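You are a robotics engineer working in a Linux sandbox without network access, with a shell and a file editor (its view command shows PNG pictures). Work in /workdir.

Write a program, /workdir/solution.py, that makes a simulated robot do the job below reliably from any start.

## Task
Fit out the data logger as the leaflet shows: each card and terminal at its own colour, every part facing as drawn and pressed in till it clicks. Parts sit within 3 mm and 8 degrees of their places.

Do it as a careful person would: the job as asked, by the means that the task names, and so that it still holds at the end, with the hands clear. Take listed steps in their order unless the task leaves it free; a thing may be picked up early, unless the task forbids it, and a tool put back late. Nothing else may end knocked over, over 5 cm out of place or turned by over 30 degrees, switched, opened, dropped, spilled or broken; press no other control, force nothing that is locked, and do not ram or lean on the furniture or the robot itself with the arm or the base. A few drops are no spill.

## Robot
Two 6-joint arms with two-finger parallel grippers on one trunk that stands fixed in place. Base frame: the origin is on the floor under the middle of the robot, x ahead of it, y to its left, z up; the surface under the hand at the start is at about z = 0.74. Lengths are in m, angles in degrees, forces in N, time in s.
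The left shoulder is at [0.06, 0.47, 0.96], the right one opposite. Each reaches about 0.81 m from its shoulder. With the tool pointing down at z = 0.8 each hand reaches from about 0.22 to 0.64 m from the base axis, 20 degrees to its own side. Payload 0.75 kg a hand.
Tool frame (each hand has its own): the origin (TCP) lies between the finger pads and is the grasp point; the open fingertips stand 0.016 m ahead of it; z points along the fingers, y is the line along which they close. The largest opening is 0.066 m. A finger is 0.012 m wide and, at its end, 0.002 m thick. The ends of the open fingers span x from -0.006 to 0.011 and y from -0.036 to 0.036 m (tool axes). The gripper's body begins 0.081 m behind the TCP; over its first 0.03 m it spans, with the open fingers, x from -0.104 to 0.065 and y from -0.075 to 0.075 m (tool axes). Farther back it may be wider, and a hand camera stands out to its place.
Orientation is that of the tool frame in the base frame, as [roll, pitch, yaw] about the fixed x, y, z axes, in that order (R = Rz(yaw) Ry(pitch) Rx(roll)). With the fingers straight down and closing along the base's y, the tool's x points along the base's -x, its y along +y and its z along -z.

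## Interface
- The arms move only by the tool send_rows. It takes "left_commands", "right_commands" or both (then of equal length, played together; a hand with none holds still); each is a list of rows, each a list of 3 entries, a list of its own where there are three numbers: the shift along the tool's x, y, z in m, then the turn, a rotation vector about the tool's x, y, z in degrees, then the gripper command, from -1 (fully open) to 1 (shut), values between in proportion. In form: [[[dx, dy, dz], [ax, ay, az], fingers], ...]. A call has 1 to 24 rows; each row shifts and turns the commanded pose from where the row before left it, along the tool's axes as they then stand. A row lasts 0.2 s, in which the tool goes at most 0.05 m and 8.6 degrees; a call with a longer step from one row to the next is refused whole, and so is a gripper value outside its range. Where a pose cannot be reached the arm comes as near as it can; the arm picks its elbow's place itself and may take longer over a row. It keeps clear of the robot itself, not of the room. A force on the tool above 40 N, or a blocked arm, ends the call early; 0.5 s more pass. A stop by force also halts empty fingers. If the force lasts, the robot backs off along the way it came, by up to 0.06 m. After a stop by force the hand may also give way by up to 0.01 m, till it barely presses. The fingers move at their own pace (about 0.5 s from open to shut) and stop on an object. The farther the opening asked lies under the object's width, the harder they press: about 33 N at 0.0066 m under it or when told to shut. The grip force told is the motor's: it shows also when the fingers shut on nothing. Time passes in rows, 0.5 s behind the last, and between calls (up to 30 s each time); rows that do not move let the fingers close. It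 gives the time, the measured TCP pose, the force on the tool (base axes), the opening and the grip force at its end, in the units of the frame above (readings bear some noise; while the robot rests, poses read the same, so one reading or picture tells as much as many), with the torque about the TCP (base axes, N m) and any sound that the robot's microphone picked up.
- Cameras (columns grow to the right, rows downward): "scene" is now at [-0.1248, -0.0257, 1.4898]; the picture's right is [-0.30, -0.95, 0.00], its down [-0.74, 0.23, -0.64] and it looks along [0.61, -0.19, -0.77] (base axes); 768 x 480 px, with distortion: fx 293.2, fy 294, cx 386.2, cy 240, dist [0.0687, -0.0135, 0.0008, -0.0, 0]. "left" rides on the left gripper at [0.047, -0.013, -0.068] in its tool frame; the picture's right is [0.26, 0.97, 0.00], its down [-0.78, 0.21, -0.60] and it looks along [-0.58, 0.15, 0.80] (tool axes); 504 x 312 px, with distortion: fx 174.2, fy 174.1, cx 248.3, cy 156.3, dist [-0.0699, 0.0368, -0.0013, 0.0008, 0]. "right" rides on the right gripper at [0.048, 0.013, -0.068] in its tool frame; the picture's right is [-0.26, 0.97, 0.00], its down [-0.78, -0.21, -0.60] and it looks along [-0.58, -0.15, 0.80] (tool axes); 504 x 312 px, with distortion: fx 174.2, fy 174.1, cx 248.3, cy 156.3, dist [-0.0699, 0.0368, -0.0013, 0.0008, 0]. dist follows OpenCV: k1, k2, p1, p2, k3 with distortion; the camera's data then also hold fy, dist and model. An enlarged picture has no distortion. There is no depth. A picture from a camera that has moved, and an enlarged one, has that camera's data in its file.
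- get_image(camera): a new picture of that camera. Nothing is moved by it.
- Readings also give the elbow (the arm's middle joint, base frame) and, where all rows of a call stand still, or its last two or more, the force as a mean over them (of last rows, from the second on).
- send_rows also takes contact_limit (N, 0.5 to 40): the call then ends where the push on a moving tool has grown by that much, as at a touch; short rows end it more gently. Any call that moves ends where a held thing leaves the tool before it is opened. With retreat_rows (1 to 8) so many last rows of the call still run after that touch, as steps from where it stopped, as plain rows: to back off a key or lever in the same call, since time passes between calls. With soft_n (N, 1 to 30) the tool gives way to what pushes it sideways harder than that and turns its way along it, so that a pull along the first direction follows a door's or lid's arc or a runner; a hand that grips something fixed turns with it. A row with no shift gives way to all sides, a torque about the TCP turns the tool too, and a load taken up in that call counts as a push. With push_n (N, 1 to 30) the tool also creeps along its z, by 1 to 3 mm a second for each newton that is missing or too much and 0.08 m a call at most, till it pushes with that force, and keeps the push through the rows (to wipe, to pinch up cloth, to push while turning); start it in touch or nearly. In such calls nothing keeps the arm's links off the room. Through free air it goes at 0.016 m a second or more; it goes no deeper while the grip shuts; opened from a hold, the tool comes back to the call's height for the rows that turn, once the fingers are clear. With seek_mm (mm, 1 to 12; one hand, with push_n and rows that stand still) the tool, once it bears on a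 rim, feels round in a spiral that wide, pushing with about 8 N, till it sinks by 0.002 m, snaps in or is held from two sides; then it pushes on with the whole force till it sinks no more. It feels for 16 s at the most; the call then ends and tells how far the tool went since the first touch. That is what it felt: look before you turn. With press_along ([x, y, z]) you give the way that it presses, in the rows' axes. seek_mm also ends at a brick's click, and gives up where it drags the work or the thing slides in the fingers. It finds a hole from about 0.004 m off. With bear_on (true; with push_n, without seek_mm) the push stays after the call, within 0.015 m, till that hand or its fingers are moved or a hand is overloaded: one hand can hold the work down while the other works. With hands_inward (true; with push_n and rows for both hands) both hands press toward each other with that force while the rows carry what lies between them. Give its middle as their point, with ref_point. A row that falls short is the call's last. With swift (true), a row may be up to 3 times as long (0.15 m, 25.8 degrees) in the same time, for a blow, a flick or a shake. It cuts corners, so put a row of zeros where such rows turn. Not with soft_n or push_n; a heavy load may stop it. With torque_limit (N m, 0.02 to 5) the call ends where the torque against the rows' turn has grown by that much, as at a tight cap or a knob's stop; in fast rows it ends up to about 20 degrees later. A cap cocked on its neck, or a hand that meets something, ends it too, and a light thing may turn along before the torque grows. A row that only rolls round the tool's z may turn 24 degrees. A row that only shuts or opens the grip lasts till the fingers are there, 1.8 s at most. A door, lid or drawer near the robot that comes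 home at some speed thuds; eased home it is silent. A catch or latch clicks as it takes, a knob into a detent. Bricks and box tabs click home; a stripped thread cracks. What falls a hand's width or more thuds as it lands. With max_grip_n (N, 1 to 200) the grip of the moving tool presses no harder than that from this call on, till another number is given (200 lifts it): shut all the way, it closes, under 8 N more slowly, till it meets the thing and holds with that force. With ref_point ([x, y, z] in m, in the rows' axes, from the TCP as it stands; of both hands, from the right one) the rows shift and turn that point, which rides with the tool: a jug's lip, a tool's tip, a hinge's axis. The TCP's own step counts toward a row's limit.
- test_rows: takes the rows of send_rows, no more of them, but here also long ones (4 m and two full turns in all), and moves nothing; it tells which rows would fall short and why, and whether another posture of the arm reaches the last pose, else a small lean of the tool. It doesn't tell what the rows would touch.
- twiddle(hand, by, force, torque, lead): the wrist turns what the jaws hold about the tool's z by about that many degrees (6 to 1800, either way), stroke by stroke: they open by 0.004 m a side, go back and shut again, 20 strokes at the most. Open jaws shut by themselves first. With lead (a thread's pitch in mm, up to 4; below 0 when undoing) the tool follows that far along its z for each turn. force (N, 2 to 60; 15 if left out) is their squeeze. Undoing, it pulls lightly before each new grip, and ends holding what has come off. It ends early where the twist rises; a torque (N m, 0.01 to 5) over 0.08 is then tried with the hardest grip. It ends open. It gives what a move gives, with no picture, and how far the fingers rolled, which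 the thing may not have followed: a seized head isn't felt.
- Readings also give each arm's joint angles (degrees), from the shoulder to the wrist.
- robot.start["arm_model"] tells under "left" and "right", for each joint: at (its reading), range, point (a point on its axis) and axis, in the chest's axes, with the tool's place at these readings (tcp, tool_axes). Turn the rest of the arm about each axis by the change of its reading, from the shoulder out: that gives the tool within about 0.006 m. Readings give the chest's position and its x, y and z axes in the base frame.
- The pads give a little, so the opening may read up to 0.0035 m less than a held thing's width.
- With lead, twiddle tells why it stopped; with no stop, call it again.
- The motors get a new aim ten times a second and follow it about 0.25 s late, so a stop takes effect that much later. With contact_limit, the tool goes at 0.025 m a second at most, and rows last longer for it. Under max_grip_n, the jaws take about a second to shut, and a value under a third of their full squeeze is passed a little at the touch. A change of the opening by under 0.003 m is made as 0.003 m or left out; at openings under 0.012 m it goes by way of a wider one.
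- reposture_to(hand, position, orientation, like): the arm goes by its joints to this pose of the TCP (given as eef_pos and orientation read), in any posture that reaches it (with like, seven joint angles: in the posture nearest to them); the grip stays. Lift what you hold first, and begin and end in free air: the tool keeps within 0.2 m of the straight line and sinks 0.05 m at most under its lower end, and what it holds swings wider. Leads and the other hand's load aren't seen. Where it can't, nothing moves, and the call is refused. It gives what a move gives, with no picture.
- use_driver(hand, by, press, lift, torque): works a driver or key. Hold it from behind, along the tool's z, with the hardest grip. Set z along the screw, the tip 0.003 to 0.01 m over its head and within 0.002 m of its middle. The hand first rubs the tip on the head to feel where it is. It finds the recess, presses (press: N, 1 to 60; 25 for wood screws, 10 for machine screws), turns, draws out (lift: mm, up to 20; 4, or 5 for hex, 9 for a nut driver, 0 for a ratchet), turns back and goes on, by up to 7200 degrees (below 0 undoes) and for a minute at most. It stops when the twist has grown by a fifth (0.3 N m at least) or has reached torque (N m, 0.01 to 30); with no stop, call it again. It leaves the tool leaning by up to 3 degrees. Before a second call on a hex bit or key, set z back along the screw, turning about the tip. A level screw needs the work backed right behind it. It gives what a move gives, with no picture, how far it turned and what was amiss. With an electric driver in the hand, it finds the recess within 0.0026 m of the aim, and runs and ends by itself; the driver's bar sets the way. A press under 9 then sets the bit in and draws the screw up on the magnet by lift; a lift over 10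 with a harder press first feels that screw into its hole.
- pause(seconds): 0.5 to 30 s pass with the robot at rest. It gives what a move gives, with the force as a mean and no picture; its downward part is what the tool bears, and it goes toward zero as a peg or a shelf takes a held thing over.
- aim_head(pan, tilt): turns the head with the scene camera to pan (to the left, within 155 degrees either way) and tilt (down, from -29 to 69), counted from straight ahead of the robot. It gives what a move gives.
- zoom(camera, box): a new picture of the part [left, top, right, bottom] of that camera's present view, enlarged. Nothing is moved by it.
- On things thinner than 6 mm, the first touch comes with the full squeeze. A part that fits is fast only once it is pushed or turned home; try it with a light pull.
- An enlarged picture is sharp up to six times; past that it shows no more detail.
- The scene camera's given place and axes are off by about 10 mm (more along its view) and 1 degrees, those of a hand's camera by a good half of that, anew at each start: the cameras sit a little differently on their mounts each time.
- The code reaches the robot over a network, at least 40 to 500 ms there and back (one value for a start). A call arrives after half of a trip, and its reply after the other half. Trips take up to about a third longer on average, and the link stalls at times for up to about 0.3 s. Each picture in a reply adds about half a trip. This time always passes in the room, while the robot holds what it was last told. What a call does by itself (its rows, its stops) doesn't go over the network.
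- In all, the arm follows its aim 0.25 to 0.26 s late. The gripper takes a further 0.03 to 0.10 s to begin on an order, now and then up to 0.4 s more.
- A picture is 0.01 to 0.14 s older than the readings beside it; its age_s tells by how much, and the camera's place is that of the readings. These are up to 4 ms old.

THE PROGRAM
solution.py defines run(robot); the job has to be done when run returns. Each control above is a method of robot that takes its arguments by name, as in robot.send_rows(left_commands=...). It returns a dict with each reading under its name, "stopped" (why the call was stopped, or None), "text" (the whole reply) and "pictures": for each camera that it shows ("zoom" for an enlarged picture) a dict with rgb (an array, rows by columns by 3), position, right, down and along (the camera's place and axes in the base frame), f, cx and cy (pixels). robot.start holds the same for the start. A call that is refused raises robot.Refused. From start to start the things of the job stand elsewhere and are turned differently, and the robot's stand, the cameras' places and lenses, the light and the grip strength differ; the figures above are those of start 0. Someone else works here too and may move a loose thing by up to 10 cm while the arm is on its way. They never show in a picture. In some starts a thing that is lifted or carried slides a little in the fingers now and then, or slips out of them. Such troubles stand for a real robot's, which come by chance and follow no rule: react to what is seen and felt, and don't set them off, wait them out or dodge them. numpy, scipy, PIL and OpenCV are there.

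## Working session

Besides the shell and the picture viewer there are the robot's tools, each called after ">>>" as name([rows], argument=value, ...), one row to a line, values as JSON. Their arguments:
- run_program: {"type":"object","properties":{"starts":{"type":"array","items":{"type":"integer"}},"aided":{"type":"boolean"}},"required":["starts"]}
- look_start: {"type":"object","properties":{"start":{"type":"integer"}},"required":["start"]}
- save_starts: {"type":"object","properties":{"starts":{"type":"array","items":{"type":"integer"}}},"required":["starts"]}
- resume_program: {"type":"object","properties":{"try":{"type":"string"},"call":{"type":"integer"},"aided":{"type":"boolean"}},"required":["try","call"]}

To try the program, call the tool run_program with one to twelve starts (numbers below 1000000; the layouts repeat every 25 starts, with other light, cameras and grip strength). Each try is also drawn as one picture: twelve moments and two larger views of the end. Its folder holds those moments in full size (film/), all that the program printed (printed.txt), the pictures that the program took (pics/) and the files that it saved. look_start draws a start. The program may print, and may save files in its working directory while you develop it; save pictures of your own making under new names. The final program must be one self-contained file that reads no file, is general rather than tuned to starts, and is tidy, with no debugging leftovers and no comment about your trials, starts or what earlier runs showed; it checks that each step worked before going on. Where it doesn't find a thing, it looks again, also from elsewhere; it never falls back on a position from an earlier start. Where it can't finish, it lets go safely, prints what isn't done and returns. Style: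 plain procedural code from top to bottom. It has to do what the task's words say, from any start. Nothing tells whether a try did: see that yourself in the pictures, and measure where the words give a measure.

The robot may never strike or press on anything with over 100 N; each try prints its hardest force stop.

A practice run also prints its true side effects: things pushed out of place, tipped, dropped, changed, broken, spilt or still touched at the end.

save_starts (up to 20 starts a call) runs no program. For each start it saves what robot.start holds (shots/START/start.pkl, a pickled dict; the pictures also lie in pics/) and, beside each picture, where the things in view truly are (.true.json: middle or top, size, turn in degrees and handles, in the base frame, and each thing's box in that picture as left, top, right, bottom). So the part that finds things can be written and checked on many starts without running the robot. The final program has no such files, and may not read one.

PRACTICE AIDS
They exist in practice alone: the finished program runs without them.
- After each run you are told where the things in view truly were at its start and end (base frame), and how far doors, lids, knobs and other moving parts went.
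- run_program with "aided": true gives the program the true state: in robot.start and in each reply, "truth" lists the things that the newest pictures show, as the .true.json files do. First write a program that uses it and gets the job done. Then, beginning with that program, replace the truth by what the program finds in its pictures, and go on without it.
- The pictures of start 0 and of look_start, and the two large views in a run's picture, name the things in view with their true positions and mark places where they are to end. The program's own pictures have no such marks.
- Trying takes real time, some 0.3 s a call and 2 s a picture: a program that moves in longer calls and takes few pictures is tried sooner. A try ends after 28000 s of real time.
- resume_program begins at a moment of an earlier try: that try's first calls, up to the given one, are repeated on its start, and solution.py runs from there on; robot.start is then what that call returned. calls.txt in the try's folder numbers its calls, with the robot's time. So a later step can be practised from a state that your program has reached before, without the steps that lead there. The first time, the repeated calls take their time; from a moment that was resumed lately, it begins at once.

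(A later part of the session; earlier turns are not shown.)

```bash
cd /workdir; cat src/e_see.py src/e_seek.py
```

```text
# ---------------------------------------------------------------- looking

LENSES = {}
GREYS = {}


def zoom(robot, camera, T, point, times):
    """An enlarged picture round the point, from the camera that is at T."""
    lens = LENSES[camera]
    Q = apply(inv(T), point)
    xy = Q[:2] / max(Q[2], 1e-3)
    r2 = min(xy @ xy, 2.0)
    middle = xy * (1 + lens['dist'][0] * r2 + lens['dist'][1] * r2 ** 2) * lens['f'] + [lens['cx'], lens['cy']]
    size = np.array(lens['rgb'].shape[1::-1])
    half = size / times / 2
    middle = np.clip(middle, half, size - half)
    return robot.zoom(camera=camera, box=np.r_[middle - half, middle + half].round().astype(int).tolist())['pictures']['zoom']


def hand_view(robot, hand, point, times):
    """A view of the point from the hand's camera, placed where that camera is believed to be."""
    arm = ARMS[hand]
    picture = zoom(robot, hand, tool_now(hand) @ arm['mount'], point, times)
    note_pose(hand, camera_pose(picture) @ inv(arm['told']))
    return make_view(hand, picture, tool_now(hand) @ arm['mount'], moved(finger_shapes(arm['width']), tool_now(hand)))


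def find_mount(robot, hand):
    """Finds where the hand's camera really sits, from the outline of the open fingers."""
    arm = ARMS[hand]
    arm['mount'] = arm['told']
    view = dict(hand_view(robot, hand, apply(tool_now(hand), (2, 0, 5)), 1.7), T=arm['told'], cover=[])
    outline = finger_outline(arm['width'])
    P, _, normal = edge_points(outline, np.eye(4), view, 8)
    grey = view['tone'].mean(2)
    grey = cv2.GaussianBlur(np.minimum(grey, np.percentile(grey, 15) + 0.5), (0, 0), 2.5)
    shifts = np.mgrid[-20:21:2, -20:21:2, -20:21:2].reshape(3, -1).T
    uv = project(view, P + shifts[:, None])
    best = shifts[(sample(grey, uv - 5 * normal) - sample(grey, uv + 5 * normal)).mean(1).argmax()]
    x, score, _ = fit(outline, np.eye(4), [view], doubt([8, 8, 8, 0.4, 0.4, 0.4]), arm['told'][:3, 3],
                      np.r_[best, 0, 0, 0], (16, 8, 4))
    arm['mount'] = inv(nudged(np.eye(4), x, arm['told'][:3, 3])) @ arm['told']
    print('  mount', hand, x.round(1), round(score, 2))  #D
    return score > 0.5


def scene_view(robot, point, times):
    picture = zoom(robot, 'scene', WORLD['scene'] @ WORLD['head'], point, times)
    return make_view('scene', picture, WORLD['scene'] @ camera_pose(picture))


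def note_grey(view):
    """Notes the tint in which the view's camera shows the grey jig."""
    P = apply(WORLD['chassis'], np.mgrid[-120:105:8, -290:290:8, 1:2].reshape(3, -1).T)
    uv = project(view, P[~hidden(P, view['T'][:3, 3], moved(standing_shapes(), WORLD['chassis']) + view['cover'])])
    if inside(view, uv).sum() > 50:
        GREYS[view['camera']] = np.median(sample(tint_of(view['rgb']), uv[None, inside(view, uv)])[0], 0)


def find_chassis(robot):
    """Finds the chassis with the scene camera, and that camera's error from the chassis' standing level."""
    shapes = FIXTURE + [s for y in RACK for s in moved(PARTS[0]['shapes'], shift(y=y))]
    for pan, tilt in ((-3, 48), (-20, 45), (15, 45)):
        robot.aim_head(pan=pan, tilt=tilt)
        WORLD['head'] = camera_pose(robot.get_image(camera='scene')['pictures']['scene'])
        T = shift(540, 0, TABLE + JIG) @ shift(y=700 * np.tan(np.radians(pan)))
        view = scene_view(robot, T[:3, 3], 2.0)
        T = locate(shapes, T, [view], doubt([45, 70, 8, 1, 1, 6]), T[:3, 3], 25000)['T']
        views = [scene_view(robot, apply(T, (0, y, 20)), 4.5) for y in (-110, 140)]
        found = locate(shapes, T, views, doubt([5, 5, 5, 1, 1, 1]), T[:3, 3])
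        print('  chassis', found['T'][:3, 3].round(1), turn_of(found['T']).round(1), round(found['score'], 2))  #D
        if found['score'] > 0.4:
            T, eye = found['T'], WORLD['head'][:3, 3]
            tilted = Rotation.align_vectors([[0, 0, 1]], [T[:3, 2]])[0].as_rotvec(degrees=True)
            level = nudged(np.eye(4), np.r_[0, 0, 0, 0.7 * tilted], eye)
            middle = apply(level, T[:3, 3])
            WORLD['chassis'] = shift(middle[0], middle[1], TABLE + JIG) @ spin(2, turn_of(T)[2])
            WORLD['scene'] = WORLD['chassis'] @ inv(T)
            note_grey(dict(view, T=WORLD['scene'] @ view['T']))
            return True
    return False


def take_bearings(robot, hand, point, but=None):
    """Corrects what is known of the arm's errors by where its camera sees the fixture round the point."""
    arm, view = ARMS[hand], hand_view(robot, hand, point, 1.6)
    cover = loose_shapes(but)
    if arm['held']:
        cover += moved(arm['held']['shapes'], tool_now(hand) @ arm['hold'])
    shapes, covered = standing_shapes(but), dict(view, cover=view['cover'] + cover)
    if len(edge_points(shapes, WORLD['chassis'], covered)[0]) < 250:
        return False
    J, spread = tool_doubt(hand)
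    found = locate(shapes, WORLD['chassis'], [covered], spread, tool_now(hand)[:3, 3],
                   20000 if np.trace(spread) > 150 else 3000)
    print('  bearings', hand, found['x'].round(1), round(found['score'], 2), 'prior', np.sqrt(np.diag(spread)).round(1))  #D
    if found['score'] < 0.35:
        return False
    if hand not in GREYS:
        note_grey(dict(view, T=WORLD['chassis'] @ inv(found['T']) @ view['T']))
    true = WORLD['chassis'] @ inv(found['T']) @ tool_now(hand)
    gain = arm['doubt'] @ J.T @ inv(J @ arm['doubt'] @ J.T)
    for _ in range(3):
        now = tool_now(hand)
        arm['error'] = arm['error'] + gain @ np.r_[true[:3, 3] - now[:3, 3], turn_of(true @ inv(now))]
    arm['doubt'] = arm['doubt'] - gain @ (J @ arm['doubt'] @ J.T - inv(found['H']) * 4 - doubt([0.3] * 3 + [0.15] * 3)) @ gain.T
    return True


def part_view(robot, camera, part, T):
    """A close view of the part at T, with the other things that may be in the way."""
    if camera == 'scene':
        view = scene_view(robot, middle_of(part, T), 6)
    else:
        eye = tool_now(camera) @ ARMS[camera]['mount']
        rays = unit(apply(inv(eye) @ T, part['corners']))
        middle = unit(rays.min(0) + rays.max(0))
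        times = np.clip(0.75 * middle[2] ** 2 / (norm(rays - middle, axis=1).max() + 0.05), 1.2, 4)
        view = hand_view(robot, camera, apply(eye, 100 * middle), times)
    others = moved(standing_shapes(part), WORLD['chassis']) + loose_shapes(part)
    _, uv, normal = edge_points(others, np.eye(4), view, 1.5)
    return dict(view, cover=view['cover'] + others[1:], known=cKDTree(np.c_[uv, 2 * doubled(normal)]))


def see_held(robot, hand):
    """Finds how the part sits in the fingers. Tells whether it was seen."""
    arm = ARMS[hand]
    part, view = arm['held'], part_view(robot, hand, arm['held'], tool_now(hand) @ arm['hold'])
    tool = tool_now(hand)
    found = dict(score=0.0)
    for play in (1, 3):
        spread = doubt([1.5 * play, 0.6, 1.5 * play, 1.5, 3 * play, 1.5], tool)
        trial = locate(part['shapes'], tool @ arm['hold'], [view], spread, apply(tool, TIP), 2500 * play)
        print('  held', (tool[:3, :3].T @ trial['x'].reshape(2, 3).T).T.ravel().round(1), round(trial['score'], 2))  #D
        found = trial if trial['score'] > found['score'] + 0.04 else found
        if found['score'] > 0.6:
            break
    if found['score'] > 0.4:
        arm['hold'] = inv(tool) @ found['T']
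    return found['score'] > 0.4


# ---------------------------------------------------------------- finding loose parts

def likeness(view, part):
    """For each pixel of the view, how well it has the part's colour."""
    tint = np.array(TINTS[part['name']])
    off = norm(tint_of(view['rgb']) - GREYS[view['camera']] - tint, axis=2) / (0.08 + 0.14 * norm(tint))
    return np.exp(-0.5 * off ** 2).astype(np.float32)


def inner_pixels(part, T, view, outline):
    """Pixels on the part's coloured body that lie well off its edges."""
    corners = part['shapes'][0]['corners']
    uv = project(view, apply(T, RANDOM.uniform(corners.min(0) + 0.5, corners.max(0) - 0.5, (80, 3))))
    return uv[np.argsort(-norm(uv[:, None] - outline, axis=2).min(1))[:16]]


def explained(view, part):
    """Where a wide view shows the edges of known things, or something large that stands beside the jig."""
    chassis = WORLD['chassis']
    odd = (norm(tint_of(view['rgb']) - GREYS[view['camera']] - TINTS['table'], axis=2) > 0.2).astype(np.uint8)
    jig = project(view, apply(chassis, FIXTURE[0]['corners'])).clip(-9999, 9999)
    cv2.fillConvexPoly(odd, cv2.convexHull(jig.astype(np.int32)), 0)
    mask = cv2.dilate(cv2.morphologyEx(cv2.medianBlur(odd, 9), cv2.MORPH_OPEN, np.ones((45, 45))), np.ones((5, 5)))
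    shapes = moved(standing_shapes(part), chassis) + loose_shapes(part)
    columns, rows = edge_points(shapes, np.eye(4), dict(view, cover=[]), 2)[1].round().astype(int).T
    mask[rows, columns] = 1
    return cv2.dilate(mask, np.ones((5, 5)))


def value_at(view, image, points):
    """What the image, which matches the view, holds at each of the points; 0 outside it."""
    uv = project(view, points)
    seen = inside(view, uv, 10)
    columns, rows = (uv * seen[:, None]).astype(int).T
    return image[rows, columns] * seen


def tinted(view, part, points):
    """Which of the points the view shows near something of the part's colour."""
    return value_at(view, cv2.dilate(cv2.blur(likeness(view, part), (5, 5)), np.ones((21, 21))), points) > 0.4


def scan(part, view, lies):
    """Poses in which a wide view might show the part lying about in one of these ways, each with its merit."""
    flow = flow_of(tone_of(cv2.medianBlur(view['rgb'], 5)), 0.8 * view['grain'])
    like = likeness(view, part) * (1 - norm(flow, axis=2))
    if norm(TINTS[part['name']]) < 0.2:
        flow *= 1 - explained(view, part)[..., None]
    flow = cv2.GaussianBlur(flow, (0, 0), 1.0)
    x, y = np.mgrid[-350:215:2, -400:400:2].reshape(2, -1)
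    places = apply(WORLD['chassis'], np.c_[x, y, np.where((np.abs(x) < 68) & (np.abs(y) < 100), BOARD, -JIG / 2)])
    busy = value_at(view, cv2.blur(norm(flow, axis=2), (31, 31)), places + [0, 0, 8])
    places = places[tinted(view, part, places + [0, 0, 8]) & (busy > 0.08)]
    cells = places // [100 if view['camera'] == 'scene' else 40]
    gap = max(3, np.ptp(part['corners'], axis=0).max() / 18)
    found = []
    for cell in np.unique(cells, axis=0):
        here = places[(cells == cell).all(1)]
        moves = (project(view, here) - project(view, here.mean(0)))[:, None]
        for T in shift(*here.mean(0)) @ lies:
            _, uv, normal = edge_points(part['rough'], T, dict(view, cover=[]), gap)
            if len(uv) > 10:
                merit = (sample(flow, moves + uv) * doubled(normal)).sum(2).mean(1)
                merit *= sample(like, moves + inner_pixels(part, T, view, uv)).mean(1)
                found.append((merit.max(), shift(*here[merit.argmax()] - here.mean(0)) @ T))
    return found


def middle_of(part, T=None):
    return apply(part['T'] if T is None else T, part['middle'])


def turned(part, T, turn):
    """The pose T turned about the part's middle, along the part's own axes."""
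    return T @ shift(*part['middle']) @ turn @ shift(*-part['middle'])


def apart(A, B):
    """The angle between two poses."""
    return norm(turn_of(A @ inv(B)), axis=-1)


def rested(part, T, eye):
    """The pose T moved along the line of sight to where the part rests on what is under it."""
    ground = np.minimum(height_maps(part, grow=(1,))[0], TABLE + JIG + BOARD)
    points = apply(T, np.r_[part['corners'], (part['corners'] + part['middle']) / 2])
    steps = np.arange(25, -25, -0.5)[:, None] * unit(middle_of(part, T) - eye)
    gaps = np.sort(above(ground, points + steps[:, None]), axis=1)[:, :3].mean(1)
    return shift(*steps[np.argmax(gaps > 0)]) @ T if gaps.max() > 0 else T


def weigh_twins(part, T, view):
    """Adds what the view says of the part's look-alike poses at T to its votes, and gives the likeliest of them."""
    if len(part['twins']) == 1:
        return T
    poses = T @ part['twins']
    part['votes'] += [(P, evidence(part['holes'], P, view)) for P in poses]
    tally = np.array([sum(value for voted, value in part['votes'] if apart(voted, P) < 35) for P in poses])
    first, second = np.argsort(-tally, kind='stable')[:2]
    part.update(margin=tally[first] - tally[second], rival=poses[second])
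    print('    twins', tally.round(1))  #D
    return poses[first]


def confirm(part, T, view):
    """How sure it is, by its edges and its colour, that a close view shows the part near T; and its pose there."""
    turn, middle = min(7, 250 / np.ptp(part['corners'], axis=0).max()), middle_of(part, T)
    level = locate(part['rough'], T, [view], doubt([3, 3, 3, 0.7, 0.7, turn]), middle, 1500)['T']
    tilted = locate(part['rough'], level, [view], doubt([2, 2, 2, 8, 8, turn]), middle, 2500)['T']
    score, T = max((agreement(part['rough'], level, view), level),
                   (agreement(part['rough'], tilted, view) - 0.04, tilted), key=first_of)
    if score <= 0:
        return 0.0, T
    if len(part['twins']) > 1 and score > 0.3:
        twin = max(T @ part['twins'], key=lambda P: evidence(part['holes'], P, view))
        twin = locate(part['shapes'], twin, [view], doubt([1, 1, 1, 3, 3, 3]), middle, 500)['T']
        score, T = max((score, T), (agreement(part['shapes'], twin, view), twin), key=first_of)
    outline = edge_points(part['rough'], T, dict(view, cover=[]), 3)[1]
    like = sample(likeness(view, part), inner_pixels(part, T, view, outline)[None]).mean()
    return score * min(0.3 + 2 * like, 1), T


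def seat_of(part, T):
    """The home or card place in which the part at T stands, fully or part way, if any."""
    places = WORLD['chassis'] @ np.array(part['homes'] + list(CARD_PLACES) * (part['name'] in SLOTS))
    offsets = middle_of(part, T) - apply(places, part['middle'])
    near = (norm(offsets[:, :2], axis=1) < 7) & (offsets[:, 2] > -6) & (offsets[:, 2] < part['depth'] + 3)
    near &= apart(places, T) < 9
    return places[near.argmax()] if near.any() else None


def candidates(part, views, lies):
    """The few different poses that the wide views suggest most."""
    found = sorted((pair for view in views for pair in scan(part, view, lies)), key=first_of, reverse=True)
    chosen = []
    for merit, T in found[:400]:
        close = [U for U in chosen if norm(middle_of(part, T) - middle_of(part, U)) < 20]
        if len(chosen) < 14 and merit > 0.4 * found[0][0] and len(close) < 6 \
                and all(apart(T @ part['twins'], U).min() > 25 for U in close):
            chosen.append(T)
    return chosen


def best_of(robot, camera, part, guesses):
    """Looks closely at each guess. Gives the best score, with its pose and its view."""
    views, results = [], [(0.0, None, None)]
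    for T in guesses:
        middle = middle_of(part, T)
        view = next((view for point, view in views if norm(point - middle) < (60 if camera == 'scene' else 20)), None)
        if view is None:
            if max(results, key=first_of)[0] > 0.62:
                continue
            view = part_view(robot, camera, part, T)
            views.append((middle, view))
        results.append((*confirm(part, T, view), view))
    if len(results) > 1: print('  scores', part['name'], np.round([r[0] for r in results[1:]], 2))  #D
    return max(results, key=first_of)


def wide_views(robot):
    return [scene_view(robot, apply(WORLD['chassis'], (-65, y, 0)), 900 / LENSES['scene']['f']) for y in (-190, 170)]


def find(robot, part, views=None):
    """Finds the part: where it was last known, else in a card's place, else lying flat, else lying anyhow.

    It looks with the camera of the wide views, if such are given. Tells whether it found the part."""
    camera, size = views[0]['camera'] if views else 'scene', np.ptp(part['corners'], axis=0).max()
    best = best_of(robot, camera, part, [] if part['T'] is None else [part['T']])
    for stage, enough in enumerate((0.52, 0.52, 0.56 * (norm(TINTS[part['name']]) > 0.2))):
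        if best[0] >= enough or best[0] > 0.45 and seat_of(part, best[1]) is not None:
            break
        views = views or wide_views(robot)
        if stage == 0:
            places = WORLD['chassis'] @ CARD_PLACES[:8 * (part['name'] in SLOTS)]
            guesses = [T for view in views for T in places[tinted(view, part, apply(places, (-20, 0, 68)))]]
        elif stage == 1:
            period = 180 if len(part['twins']) > 1 or len(part['homes']) > 1 else 360
            turns = spin(2, np.arange(0, period, min(12, 400 / size)))
            guesses = candidates(part, views, np.concatenate([turns @ rest for rest in part['rests']]))
        else:
            lies = [spin(2, RANDOM.uniform(0, 360)) @ resting(part['shapes'], part['middle'], up)
                    for up in RANDOM.normal(size=(1000, 3))]
            guesses = candidates(part, views, np.array(lies))
        score, T, view = best_of(robot, camera, part, guesses)
        if score > 0.3 and stage > 0:
            score, T = max((score, T), confirm(part, turned(part, T, spin(2, 180)), view), key=first_of)
        if score > best[0] + 0.03:
            best, part['votes'] = (score, T, view), []
    score, T, view = best
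    if score < 0.4:
        part.update(T=None, lodged=False, votes=[])
        return False
    T = weigh_twins(part, T, view)
    part['lodged'] = seat_of(part, T) is not None
    part['T'] = T if part['lodged'] else rested(part, T, view['T'][:3, 3])
    print('  found', part['name'], round(score, 2), middle_of(part).round(1), turn_of(part['T']).round(), part['lodged'], round(part['margin'], 1))  #D
    return True


def see_loose(robot, hand, part):
    """Where the hand's camera shows the part, by that arm's reckoning; None if it isn't about where it was."""
    middle = middle_of(part)
    take_bearings(robot, hand, middle, part)
    view = part_view(robot, hand, part, part['T'])
    turn = min(4, 200 / np.ptp(part['corners'], axis=0).max())
    spread = doubt([2, 2, 2, 3, 3, turn]) + np.pad(tool_doubt(hand)[1][:3, :3], (0, 3))
    results = [locate(part['shapes'], part['T'], [view], spread, middle, 6000)]
    if len(part['twins']) > 1 and not part['lodged'] and (part['margin'] < 6 or results[0]['merit'] < 0.65):
        rolls = turned(part, part['T'], np.array([np.eye(4), spin(0, 90), spin(1, 90), spin(2, 90)]))
        results += [locate(part['rough'], T, [view], spread, middle, 6000) for T in rolls]
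    found = results[np.argmax([r['merit'] - 0.04 * (k > 1) for k, r in enumerate(results)])]
    print('  seen', found['x'].round(1), np.round([r['merit'] for r in results], 2), round(agreement(part['rough'], found['T'], view), 2))  #D
    if found['merit'] < 0.42:
        return None
    T = weigh_twins(part, found['T'], view)
    part['T'] = shift(*middle - middle_of(part, T)) @ T
    return T
```

```bash
cd /workdir; cat src/f_plan.py src/dbg.py
```

```text
# ---------------------------------------------------------------- planning

CELL = 2.0
CORNER = np.array([0.0, -900.0])
SLICES = np.array([16, 12, 8, 4, 0, -5, -10, -16, -23, -30, -37, -45, -52])
FINGER = np.array([(np.interp(z, [-52, -35, 16], x), np.interp(z, [-52, -35, 16], y), z) for z in SLICES
                   for x in ([-27, -21, -2.3], [2.6, 2.6, 2.6], [32, 31, 7.5]) for y in ([6, 5, 0], [25, 24, 1.8])])
BODY = np.array([(x, y, z) for x in (-24, 0, 24) for y in range(-75, 76, 15) for z in (-81, -111)]
                + [(x, y, z) for x in (-55, -80, -104) for y in (-24, 0, 24) for z in (-100, -135)]
                + [(x, y, z) for x, z in ((42, -74), (54, -66), (65, -84), (45, -110)) for y in (-20, 0, 20)], float)


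def height_maps(but=None, grow=(3, 9, 35)):
    """How high things stand round each place: for the fingers, for the gripper's body and for the arm."""
    chassis = WORLD['chassis']
    clutter = [box(-110, 400, -900, -385, 0, 150), box(-110, 400, 480, 900, 0, 150), box(195, 400, -900, 900, 0, 280)]
    shapes = moved(standing_shapes(but) + clutter, chassis) + loose_shapes(but) + [box(0, 185, -900, 900, 0, 835)]
    heights = np.full((900, 480), TABLE, np.float32)
    for s in sorted(shapes, key=lambda s: s['corners'][:, 2].max()):
        outline = cv2.convexHull(((s['corners'][:, :2] - CORNER) / CELL * 16).astype(np.int32))
        cv2.fillConvexPoly(heights, outline, float(s['corners'][:, 2].max()), shift=4)
    return [cv2.dilate(heights, cv2.getStructuringElement(cv2.MORPH_ELLIPSE, (n, n))) for n in grow]


def above(heights, P):
    cells = ((P[..., :2] - CORNER) / CELL + 0.5).astype(int)
    return P[..., 2] - heights[cells[..., 1].clip(0, 899), cells[..., 0].clip(0, 479)]


def room(maps, hand, q, opening):
    """How far the fingers, and how far the rest of the arm, are above what lies under them, for many postures."""
    tools = tool_at(hand, q)
    P = apply(tools, np.r_[FINGER, FINGER * [1, -1, 1]])
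    P += np.repeat([0.5, -0.5], len(FINGER))[:, None] * (tools[:, :3, 1] * np.reshape(opening, (-1, 1)))[:, None]
    links = np.concatenate([apply(frames(hand, q)[3], [(0, 0, 0), (0, 0, -70), (0, 0, -140)]),
                            apply(tools, [(0, 0, -150)])], 1)
    body = np.minimum(above(maps[1], apply(tools, BODY)).min(1), above(maps[2], links).min(1) - 35)
    return above(maps[0], P).min(1), body


def strain(maps, hand, tools, openings, rise=25.0):
    """How awkward each tool pose is for the arm, coming straight down to it from rise above; inf where it won't do."""
    cost = np.full(len(tools), np.inf)
    index = np.flatnonzero(tools[:, 2, 2] < -0.3)
    q, high = joints_for(hand, tools[index]), joints_for(hand, shift(z=rise) @ tools[index])
    good = (np.minimum(q, high) > LOW + [6, 6, 18, 8, 13, 8]) & (np.maximum(q, high) < HIGH - [8, 3, 8, 8, 8, 8])
    good = (good & (np.abs(q - high) < 60)).all(1)
    index, q = index[good], q[good]
    if len(index):
        openings = np.broadcast_to(openings, len(tools))[index]
        fingers, body = room(maps, hand, q, openings)
        fingers = np.minimum(fingers, room(maps, hand, q, np.maximum(openings - 10, 0))[0])
        lean = np.degrees(np.arccos(-tools[index, 2, 2].clip(-1, 1)))
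        excess = np.array([lean / 50, (lean - 52) / 7, (q[:, 1] - 60) / 6, (62 - q[:, 2]) / 20, (30 - q[:, 4]) / 20,
                           (15 - body) / 12, (4 - fingers) / 5])
        cost[index] = np.where((fingers > 0.4) & (body > 3), (excess.clip(0) ** 2).sum(0), np.inf)
    return cost


def skewed(tools, angle):
    """The tool poses turned about the plumb lines through their fingertips."""
    tips = pose(np.broadcast_to(np.eye(3), tools[..., :3, :3].shape), apply(tools, TIP))
    return tips @ spin(2, angle) @ inv(tips) @ tools


def grip_costs(part, maps, T, spare, skew=0):
    """For each hand and each grip, the cost of holding the part at T with the fingers opening by spare."""
    level = np.flatnonzero(np.abs(part['grips'][:, :3, 1] @ T[2, :3]) < 0.4)
    tools = skewed(T @ part['grips'][level], skew)
    costs = np.full((2, len(part['grips'])), np.inf)
    for k, hand in enumerate(SIDE):
        costs[k, level] = strain(maps, hand, tools, np.minimum(part['widths'][level] + spare, 66))
    return (costs + part['costs'] / 2).ravel()


def occupant(place, part):
    """The part, be it this one or another, that stands where this one would be at the place; or None."""
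    return next((other for other in PARTS if other['T'] is not None
                 and norm(middle_of(other) - middle_of(part, place)) < 21), None)


def resting_places(part, maps):
    """Poses in which the part may be set down on the way, and what each adds to the cost."""
    places, is_card = [], part['name'] in SLOTS
    if is_card:
        places = [(T, 0) for T in WORLD['chassis'] @ CARD_PLACES if occupant(T, part) is None]
    for x, y in ((320, 0), (330, 60), (330, -60), (340, -150), (340, -250), (340, 150)):
        for rest in part['rests'][:1 if part['name'] == 'card retainer' else 3]:
            for T in shift(x, y, TABLE) @ spin(2, np.arange(0, 360, 30)) @ rest:
                P = apply(T, part['corners'])
                if (P[:, 2] - above(maps[2], P) < TABLE + 1).all():
                    places.append((T, 8 * is_card))
    return places


def plan(part, shunned=()):
    """The first move of the best way home for the part: hand, grip, its skew and where to.

    A skewed grip reaches farther, since the closing fingers turn the part, but it is too unsure to go home with."""
    maps = height_maps(part)
    places = list(WORLD['chassis'] @ np.array(part['homes']))
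    homes = len(places)
    skews = [0] if part['lodged'] else [0, -15, 15, -28, 28] + [-42, 42] * (part['name'] == 'card retainer')
    start = np.array([grip_costs(part, maps, part['T'], 12 + abs(skew) / 2, skew) + abs(skew) / 7 for skew in skews])
    for hand, grip in shunned:
        alike = np.abs(part['grips'] - part['grips'][grip])[:, :3, :3].max((1, 2)) < 0.3
        start[:, list(SIDE).index(hand) * len(alike) + np.flatnonzero(alike)] += 2
    onward = 1.5 * np.array([grip_costs(part, maps, T, 6) for T in places])
    if (occupant(places[0], part) or part) is not part:
        return None
    if (start[0] + onward).min() > 7:
        stops = resting_places(part, maps)
        places += [T for T, _ in stops]
        costs = np.array([grip_costs(part, maps, T, 12) + extra / 2 for T, extra in stops]).reshape(-1, start.shape[1])
        left = np.full(len(costs), np.inf)
        for _ in range(3):
            left = 5 + (costs + np.r_[onward, costs + left[:, None]].min(0)).min(1)
        onward = np.r_[onward, costs + left[:, None]]
    total = onward + np.r_[[start[0]] * homes, np.tile(start.min(0), (len(places) - homes, 1))]
    place, choice = np.unravel_index(total.argmin(), total.shape)
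    skew = skews[start[:, choice].argmin()] if place >= homes else 0
    print('  plan', part['name'], total.min().round(1), start[:, choice].min().round(1), skew, 'home' if place < homes else places[place][:3, 3].round())  #D
    if np.isinf(total.min()):
        return None
    side, grip = divmod(choice, len(part['grips']))
    print('   ', list(SIDE)[side], 'tips', apply(part['grips'][grip], TIP).round(), 'closing', part['grips'][grip][:3, 1].round(), 'along', (part['T'] @ part['grips'][grip])[:3, 2].round(2), (places[place] @ part['grips'][grip])[:3, 2].round(2), 'x up', (part['T'] @ part['grips'][grip])[2, 0].round(2))  #D
    return list(SIDE)[side], grip, skew, places[place]


def travel(robot, hand, T):
    """Takes the tool to T over whatever stands in the way. Tells whether it got there."""
    arm = ARMS[hand]
    start, goal, maps = arm['q'], joints_for(hand, T), height_maps(arm['held'])
    if not ((goal > LOW) & (goal < HIGH)).all():
        return False
    routes = []
    for lift in (0, 5, 10, 16, 24, 34, 46):
        up = np.array([0, lift, 0, 0, 0, 0])
        route = [start, start - up, goal - up, goal]
        q = np.concatenate([between(hand, a, b, 8) for a, b in zip(route, route[1:])])
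        clear = np.minimum(*room(maps, hand, q, arm['width']))
        if arm['held']:
            P = apply(tool_at(hand, q) @ arm['hold'], arm['held']['corners'])
            clear = np.minimum(clear, above(maps[1], P).min(1))
        way = np.cumsum(norm(np.diff(tool_at(hand, np.r_[[start], q])[:, :3, 3], axis=0), axis=1))
        wanted = np.minimum(35, np.minimum(clear[0] + way / 3, clear[-1] + (way[-1] - way) / 3) - 4)
        routes.append((min((clear - wanted).min(), 0), -lift, route[1:] if lift else [goal]))
    shortfall, lift, route = max(routes, key=lambda r: r[:2])
    print('  travel', hand, goal.round(), 'lift', -lift, 'short', round(shortfall, 1))  #D
    if shortfall < -25 or follow(robot, hand, route)['stopped']:
        return False
    arm['lead'] = arm['lead'] + np.clip(goal - arm['q'], -1, 1)
    return np.abs(goal - arm['q']).max() < 8


def park(robot, hand):
    return travel(robot, hand, shift(310, 480 * SIDE[hand], 1030) @ leaning(0, 0))


def vantage(robot, point, facings, distance=1.0):
    """Takes a hand's camera to where it sees the point, from along one of the facings if it can. Gives the hand."""
    tools = np.concatenate([leaning(np.arange(0, 360, 15), lean, flip) for lean in (0, 20, 40) for flip in (0, 180)])
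    tools = shift(*point) @ tools @ shift(46 * distance, 0, -70 * distance)
    maps, options = height_maps(), []
    for hand, arm in ARMS.items():
        sight = unit((tools @ arm['mount'])[:, :3, 3] - point)
        costs = strain(maps, hand, shift(z=-20) @ tools, 66) + np.abs(joints_for(hand, tools)[:, 5]) / 150
        costs += 20 * np.maximum(0.6 - (sight @ np.transpose(facings)).max(1), 0)
        options.append((costs.min(), hand, tools[costs.argmin()]))
    cost, hand, T = min(options, key=lambda option: option[0])
    return hand if np.isfinite(cost) and travel(robot, hand, T) else None




# ---- dev hooks
import pickle, time, sys, base64
np.set_printoptions(precision=2, suppress=True, linewidth=200)
LOG = []
VERBOSE = True
VIEWS = {}
CALLS = [0]
MARKS = {}
RESUME = None
_locate = locate
_make_view = make_view
def make_view(camera, picture, T, cover=()):
    v = _make_view(camera, picture, T, cover); v['id'] = len(VIEWS); VIEWS[v['id']] = {k: picture[k] for k in ('rgb', 'f', 'cx', 'cy')}
    VIEWS[v['id']].update(camera=camera, T=T, call=CALLS[0], width=ARMS.get(camera, {}).get('width'), mount=ARMS.get(camera, {}).get('mount'))
    return v
def locate(shapes, T, views, spread, pivot, *a, **k):
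    r = _locate(shapes, T, views, spread, pivot, *a, **k)
    f = sys._getframe(1)
    while f.f_code.co_name.startswith('<'): f = f.f_back
    LOG.append(dict(by=f.f_code.co_name, T=T, spread=spread, pivot=pivot, r=r, args=a, part=(f.f_locals.get('part') or {}).get('name'),
                    views=[dict(id=v['id'], T=v['T'], uv0=edge_points(shapes, T, v, 4)[1].astype(np.float32), uv=edge_points(shapes, r['T'], v, 3)[1].astype(np.float32)) for v in views]))
    if f.f_code.co_name != 'confirm' or LOG[-2]['by'] != 'confirm': print(' [%d]' % (len(LOG) - 1), end='')
    return r
class Counted:
    def __init__(s, robot): s.robot, s.start, s.Refused = robot, robot.start, robot.Refused
    def __getattr__(s, name):
        def call(**k):
            CALLS[0] += 1
            return getattr(s.robot, name)(**k)
        return call
def checkpoint():
    lenses = {c: dict({k: v for k, v in l.items() if k != 'rgb'}, shape=l['rgb'].shape) for c, l in LENSES.items()}
    MARKS[CALLS[0]] = pickle.dumps((ARMS, WORLD, GREYS, lenses, [{k: p[k] for k in ('T', 'lodged', 'done', 'votes', 'margin', 'rival') if k in p} for p in PARTS]))
    print('-- call', CALLS[0], 'cpu', round(time.process_time()))
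if 'wake' in globals():
    _wake = wake
    def wake(robot):
        if RESUME is None:
            return _wake(robot)
        CALLS[0] = RESUME[0]
        arms, world, greys, lenses, parts = pickle.loads(base64.b64decode(RESUME[1]))
        ARMS.update(arms); WORLD.update(world); GREYS.update(greys)
        LENSES.update({c: dict(l, rgb=np.zeros(l['shape'], np.uint8)) for c, l in lenses.items()})
        for p, q in zip(PARTS, parts): p.update(q)
        return True
_run = run
def run(robot):
    t = time.process_time()
    try:
        _run(Counted(robot))
    finally:
        for v in VIEWS.values():
            v['rgb'] = cv2.imencode('.jpg', v['rgb'], [cv2.IMWRITE_JPEG_QUALITY, 95, cv2.IMWRITE_JPEG_SAMPLING_FACTOR, cv2.IMWRITE_JPEG_SAMPLING_FACTOR_444])[1]
        pickle.dump(dict(LOG=LOG, VIEWS=VIEWS, MARKS=MARKS, EXTRA=globals().get('EXTRA'), WORLD=WORLD, GREYS=GREYS), open('log.pkl', 'wb'))
        print(' ' * 2500 + '.')
        print('cpu', round(time.process_time() - t), 'pictures', len(VIEWS), 'calls', CALLS[0], 'not done', [p['name'] for p in PARTS if not p['done']])
```

```bash
cd /workdir; cat src/g_job.py
```

```text
# ---------------------------------------------------------------- the job

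def wake(robot):
    """Clears the view, gauges the cameras and the arms, and finds everything. Tells whether that worked."""
    note_reply(robot.start)
    LENSES.update(robot.start['pictures'])
    for hand, arm in ARMS.items():
        arm['told'] = inv(arm['read']) @ camera_pose(robot.start['pictures'][hand])
    for hand, s in SIDE.items():
        for heading in (0, -60, 60):
            jump(robot, hand, joints_for(hand, shift(310, 480 * s, 1030) @ leaning(0, 0, heading)))
            if find_mount(robot, hand):
                break
    if not find_chassis(robot):
        return False
    views = wide_views(robot)
    for part in sorted(PARTS, key=lambda part: -norm(TINTS[part['name']])):
        find(robot, part, views)
    for hand, s in SIDE.items():
        for y in (100, 160, 40):
            travel(robot, hand, shift(500, y * s, 940) @ leaning(-20 * s, 45, 180))
            if take_bearings(robot, hand, apply(WORLD['chassis'], (0, 50 * s, 20))):
                break
        else:
            return False
        park(robot, hand)
    return True


def search(robot, part, closely):
    """Looks for the part with the scene camera; if that fails or is not trusted, also from the hands."""
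    if find(robot, part) and not closely:
        return True
    seen = part['T']
    spots = [(60, -100, 0), (60, 100, 0), (-60, 0, 0), (-60, -260, 0), (-60, 260, 0), (-220, -120, 0), (-220, 120, 0)]
    for point in ([] if seen is None else [middle_of(part)]) + list(apply(WORLD['chassis'], spots)):
        hand = vantage(robot, point, [(0, 0, 1)], 3.0)
        if hand is not None:
            take_bearings(robot, hand, point, part)
            found = find(robot, part, [hand_view(robot, hand, point, 1.7)])
            park(robot, hand)
            if found:
                return True
    part['T'] = seen
    return seen is not None


def inspect(robot, part):
    """Looks at the part from other sides till it is plain which way it faces. Tells whether it is still there."""
    for _ in range(4):
        if part['margin'] > 6:
            break
        best, rival = part['T'], part['rival']
        same_top = best[:3, 2] @ rival[:3, 2] > 0.7
        hand = vantage(robot, middle_of(part), [-T[:3, 0] if same_top else T[:3, 2] for T in (best, rival)])
        if hand is None:
            break
        seen = see_loose(robot, hand, part)
        park(robot, hand)
        if seen is None:
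            return False
    return True


def holding(hand):
    arm = ARMS[hand]
    return arm['held'] is not None and arm['width'] > arm['held_width'] - 3


def push(robot, hand, force, rows, **options):
    """Presses straight down with that force."""
    return send(robot, hand, [], rows, push_n=force, press_along=(-tool_now(hand)[2, :3]).tolist(), **options)


def raise_tool(robot, hand, height):
    """Lifts the tool in short steps that each set out from where it has got to, so that nothing jams in its guides."""
    top = tool_now(hand)[2, 3] + height
    for _ in range(10):
        left = top - tool_now(hand)[2, 3]
        if left < 4:
            return True
        glide(robot, hand, shift(z=min(left + 2, 12)) @ tool_now(hand), 5)
        print('    raise', tool_now(hand)[:3, 3].round(1), ARMS[hand]['force'])  #D
    return False


def pick(robot, hand, part, grip, skew):
    """Takes the part and lifts it clear. Tells whether it is in the fingers."""
    arm, G, width = ARMS[hand], part['grips'][grip], part['widths'][grip]
    planned, opening = part['T'], width + 13 + abs(skew) / 2
    set_fingers(robot, hand, opening)
    if not travel(robot, hand, shift(z=40) @ skewed(planned @ G, skew)):
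        return False
    T = see_loose(robot, hand, part)
    if T is None or apart(T, planned) > 12:
        return False
    tool = skewed(T @ G, skew)
    sink(robot, hand, shift(z=16) @ tool, [TIP], 9, 25)
    left = sink(robot, hand, tool, [TIP], 5, 12)
    print('  at grip', (apply(tool_now(hand), TIP) - apply(tool, TIP)).round(1), turn_of(tool_now(hand) @ inv(tool)).round(1))  #D
    if left > 4 or not -4 < set_fingers(robot, hand, 0) - width < 2 + abs(skew) / 5:
        print('  width', arm['width'])  #D
        set_fingers(robot, hand, opening)
        glide(robot, hand, shift(z=40) @ tool_now(hand), 6)
        return False
    print('  gripped', round(arm['width'], 1), 'of', width)  #D
    offset = apply(inv(tool_now(hand)) @ tool, TIP) - TIP
    arm.update(held=part, held_width=min(arm['width'], width), hold=shift(offset[0], 0, offset[2]) @ inv(G))
    if part['lodged']:
        raise_tool(robot, hand, part['depth'] + 12)
    else:
        glide(robot, hand, shift(z=30) @ tool_now(hand), 8)
    part.update(T=None, lodged=False)
    return holding(hand)


def aim_for(hand, place, height=0.0):
    """The tool's pose that puts the held part that high over the place; and the part's foot, in the tool's frame."""
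    hold, corners = ARMS[hand]['hold'], ARMS[hand]['held']['corners']
    heights = apply(place, corners)[:, 2]
    return shift(z=height) @ place @ inv(hold), apply(hold, corners[heights < heights.min() + 6])


def check_hold(robot, hand, place):
    """Looks at the held part and its place. Gives how far aside of the place it is, and how high over it."""
    take_bearings(robot, hand, place[:3, 3], ARMS[hand]['held'])
    see_held(robot, hand)
    print('  misfit', np.round(gap_to(hand, *aim_for(hand, place)), 1), turn_of(tool_now(hand) @ ARMS[hand]['hold'] @ inv(place)).round(1))  #D
    return gap_to(hand, *aim_for(hand, place))


def set_down(robot, hand, place):
    """Stands the held part on the table. Tells whether it bears on it."""
    check_hold(robot, hand, place)
    sink(robot, hand, *aim_for(hand, place, 12), 8, 20)
    left = sink(robot, hand, *aim_for(hand, place, -14), 2.5, 8)
    print('  down', np.round(gap_to(hand, *aim_for(hand, place)), 1), ARMS[hand]['force'])  #D
    return left < 26


def insert(robot, hand, place, home):
    """Leads the held part into the place, and presses it in if that is its home. Tells whether it stands in it."""
    arm, part = ARMS[hand], ARMS[hand]['held']
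    rim, clicks = part['depth'] - (0 if home else 6), WORLD['clicks']
    check_hold(robot, hand, place)
    for _ in range(5):
        sink(robot, hand, *aim_for(hand, place, rim + 9), 7, 20)
        if not holding(hand):
            break
        if check_hold(robot, hand, place)[0] > 4:
            sink(robot, hand, *aim_for(hand, place, rim + 7), 4)
            check_hold(robot, hand, place)
        sink(robot, hand, *aim_for(hand, place, rim + 1.5), 2.5)
        print('  at rim', np.round(gap_to(hand, *aim_for(hand, place, rim)), 1))  #D
        left = sink(robot, hand, *aim_for(hand, place), 2.5, 7, steered=False)
        print('  sunk to', np.round(gap_to(hand, *aim_for(hand, place)), 1))  #D
        if home or left > rim - 5:
            push(robot, hand, 24 if home else 8, 6, seek_mm=2.5)
        if WORLD['clicks'] > clicks:
            return True
        if not holding(hand):
            break
        off, high = check_hold(robot, hand, place)
        if off < 3 and high < rim - min(rim / 3, 5):
            return True
        raise_tool(robot, hand, rim + 12 - high)
    return False


def put(robot, hand, place):
    """Takes the held part to the place, to stay there. Tells whether it rests there."""
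    part = ARMS[hand]['held']
    seat = seat_of(part, place)
    if not holding(hand) or not travel(robot, hand, aim_for(hand, place, 28 + part['depth'] * (seat is not None))[0]):
        return False
    if seat is None:
        return set_down(robot, hand, place)
    return insert(robot, hand, seat, is_home(part, seat))


def let_go(robot, hand):
    """Opens the fingers a little and takes them up and off the part."""
    arm, part = ARMS[hand], ARMS[hand]['held']
    part.update(T=None, votes=[])
    if holding(hand):
        T = tool_now(hand) @ arm['hold']
        part.update(T=T, lodged=seat_of(part, T) is not None, votes=[(T, min(part['margin'], 8))])
    arm['held'] = None
    set_fingers(robot, hand, arm['width'] + 10)
    glide(robot, hand, shift(z=35) @ tool_now(hand), 6)


def move(robot, part, shunned):
    """Takes the part one move nearer to its home. Tells whether there is a way."""
    step = plan(part, shunned)
    if step is None:
        return False
    hand, grip, skew, place = step
    origin = part['T']
    if not pick(robot, hand, part, grip, skew):
        shunned.append((hand, grip))
    elif not put(robot, hand, place) and holding(hand):
        shunned.append((hand, grip))
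        if not put(robot, hand, origin):
            sink(robot, hand, shift(z=-150) @ tool_now(hand), [TIP], 4)
    if ARMS[hand]['held']:
        let_go(robot, hand)
    park(robot, hand)
    return True


def press_home(robot, part):
    """Presses on a part that stands in its home with the tips of the shut fingers."""
    clicks = WORLD['clicks']
    for point in apply(WORLD['chassis'] @ part['homes'][0], part['presses']):
        tools = np.concatenate([leaning(np.arange(0, 360, 15), lean, flip) for lean in range(0, 61, 10) for flip in (0, 180)])
        tips = np.where(tools[:, 2, :1] < 0, [7.5, 0, 16], [-2.3, 0, 16])
        tools[:, :3, 3] = point - np.einsum('nij,nj->ni', tools[:, :3, :3], tips)
        costs = np.array([strain(height_maps(), hand, shift(z=12) @ tools, 0) for hand in SIDE])
        side, k = np.unravel_index(costs.argmin(), costs.shape)
        hand = list(SIDE)[side]
        set_fingers(robot, hand, 0)
        if np.isfinite(costs.min()) and travel(robot, hand, shift(z=35) @ tools[k]):
            take_bearings(robot, hand, point)
            sink(robot, hand, shift(z=7) @ tools[k], [tips[k]], 6)
            push(robot, hand, 28, 15)
            print('  pressed', (apply(tool_now(hand), tips[k]) - point).round(1))  #D
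            glide(robot, hand, shift(z=30) @ tool_now(hand), 6)
        park(robot, hand)
        if WORLD['clicks'] > clicks:
            return


def is_home(part, seat):
    return seat is not None and norm(WORLD['chassis'] @ np.array(part['homes']) - seat, axis=(1, 2)).min() < 1


def at_home(part):
    """Whether the part stands in its home, fully or part way."""
    return part['T'] is not None and is_home(part, seat_of(part, part['T']))


def seated(robot, part):
    """Whether the scene camera shows the part right down in its home."""
    home = WORLD['chassis'] @ part['homes'][0]
    view = part_view(robot, 'scene', part, home)
    others = standing_shapes(part)[1:]
    covered = dict(view, cover=moved(part['shapes'], home))
    chassis = locate(others, WORLD['chassis'], [covered], doubt([1, 1, 0.3, 0.1, 0.1, 0.4]), home[:3, 3], 500)['T']
    found = locate(part['shapes'], chassis @ part['homes'][0], [view], doubt([0.3, 0.3, 3, 1, 1, 0.3]), middle_of(part, home))
    print('  seated', part['name'], found['x'].round(1), round(found['score'], 2))  #D
    high = (apply(found['T'], part['corners']) - apply(chassis @ part['homes'][0], part['corners']))[:, 2].max()
    return found['score'] > 0.35 and high < 2.5


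def fit_part(robot, part):
    """Takes the part home, by as many moves as that needs, and notes whether it has clicked in."""
    shunned, presses, misses = [], 0, 0
    for _ in range(14):
        checkpoint()  #D
        if not search(robot, part, misses > 1):
            return
        clicks, before = WORLD['clicks'], middle_of(part)
        if at_home(part) and presses < 2:
            presses += 1
            press_home(robot, part)
        elif inspect(robot, part):
            presses = 0
            if not move(robot, part, shunned):
                return
        if at_home(part) and (WORLD['clicks'] > clicks or presses == 2) and seated(robot, part):
            part.update(T=seat_of(part, part['T']), done=True)
            return
        misses = misses + 1 if part['T'] is not None and norm(middle_of(part) - before) < 3 and not presses else 0


def run(robot):
    if wake(robot):
        for part in PARTS:
            if part['done']: continue  #D
            print('==', part['name'])  #D
            fit_part(robot, part)
    left = [part['name'] for part in PARTS if not part['done']]
    print('Not done: ' + ', '.join(left) if left else 'All parts have clicked into their places.')
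```

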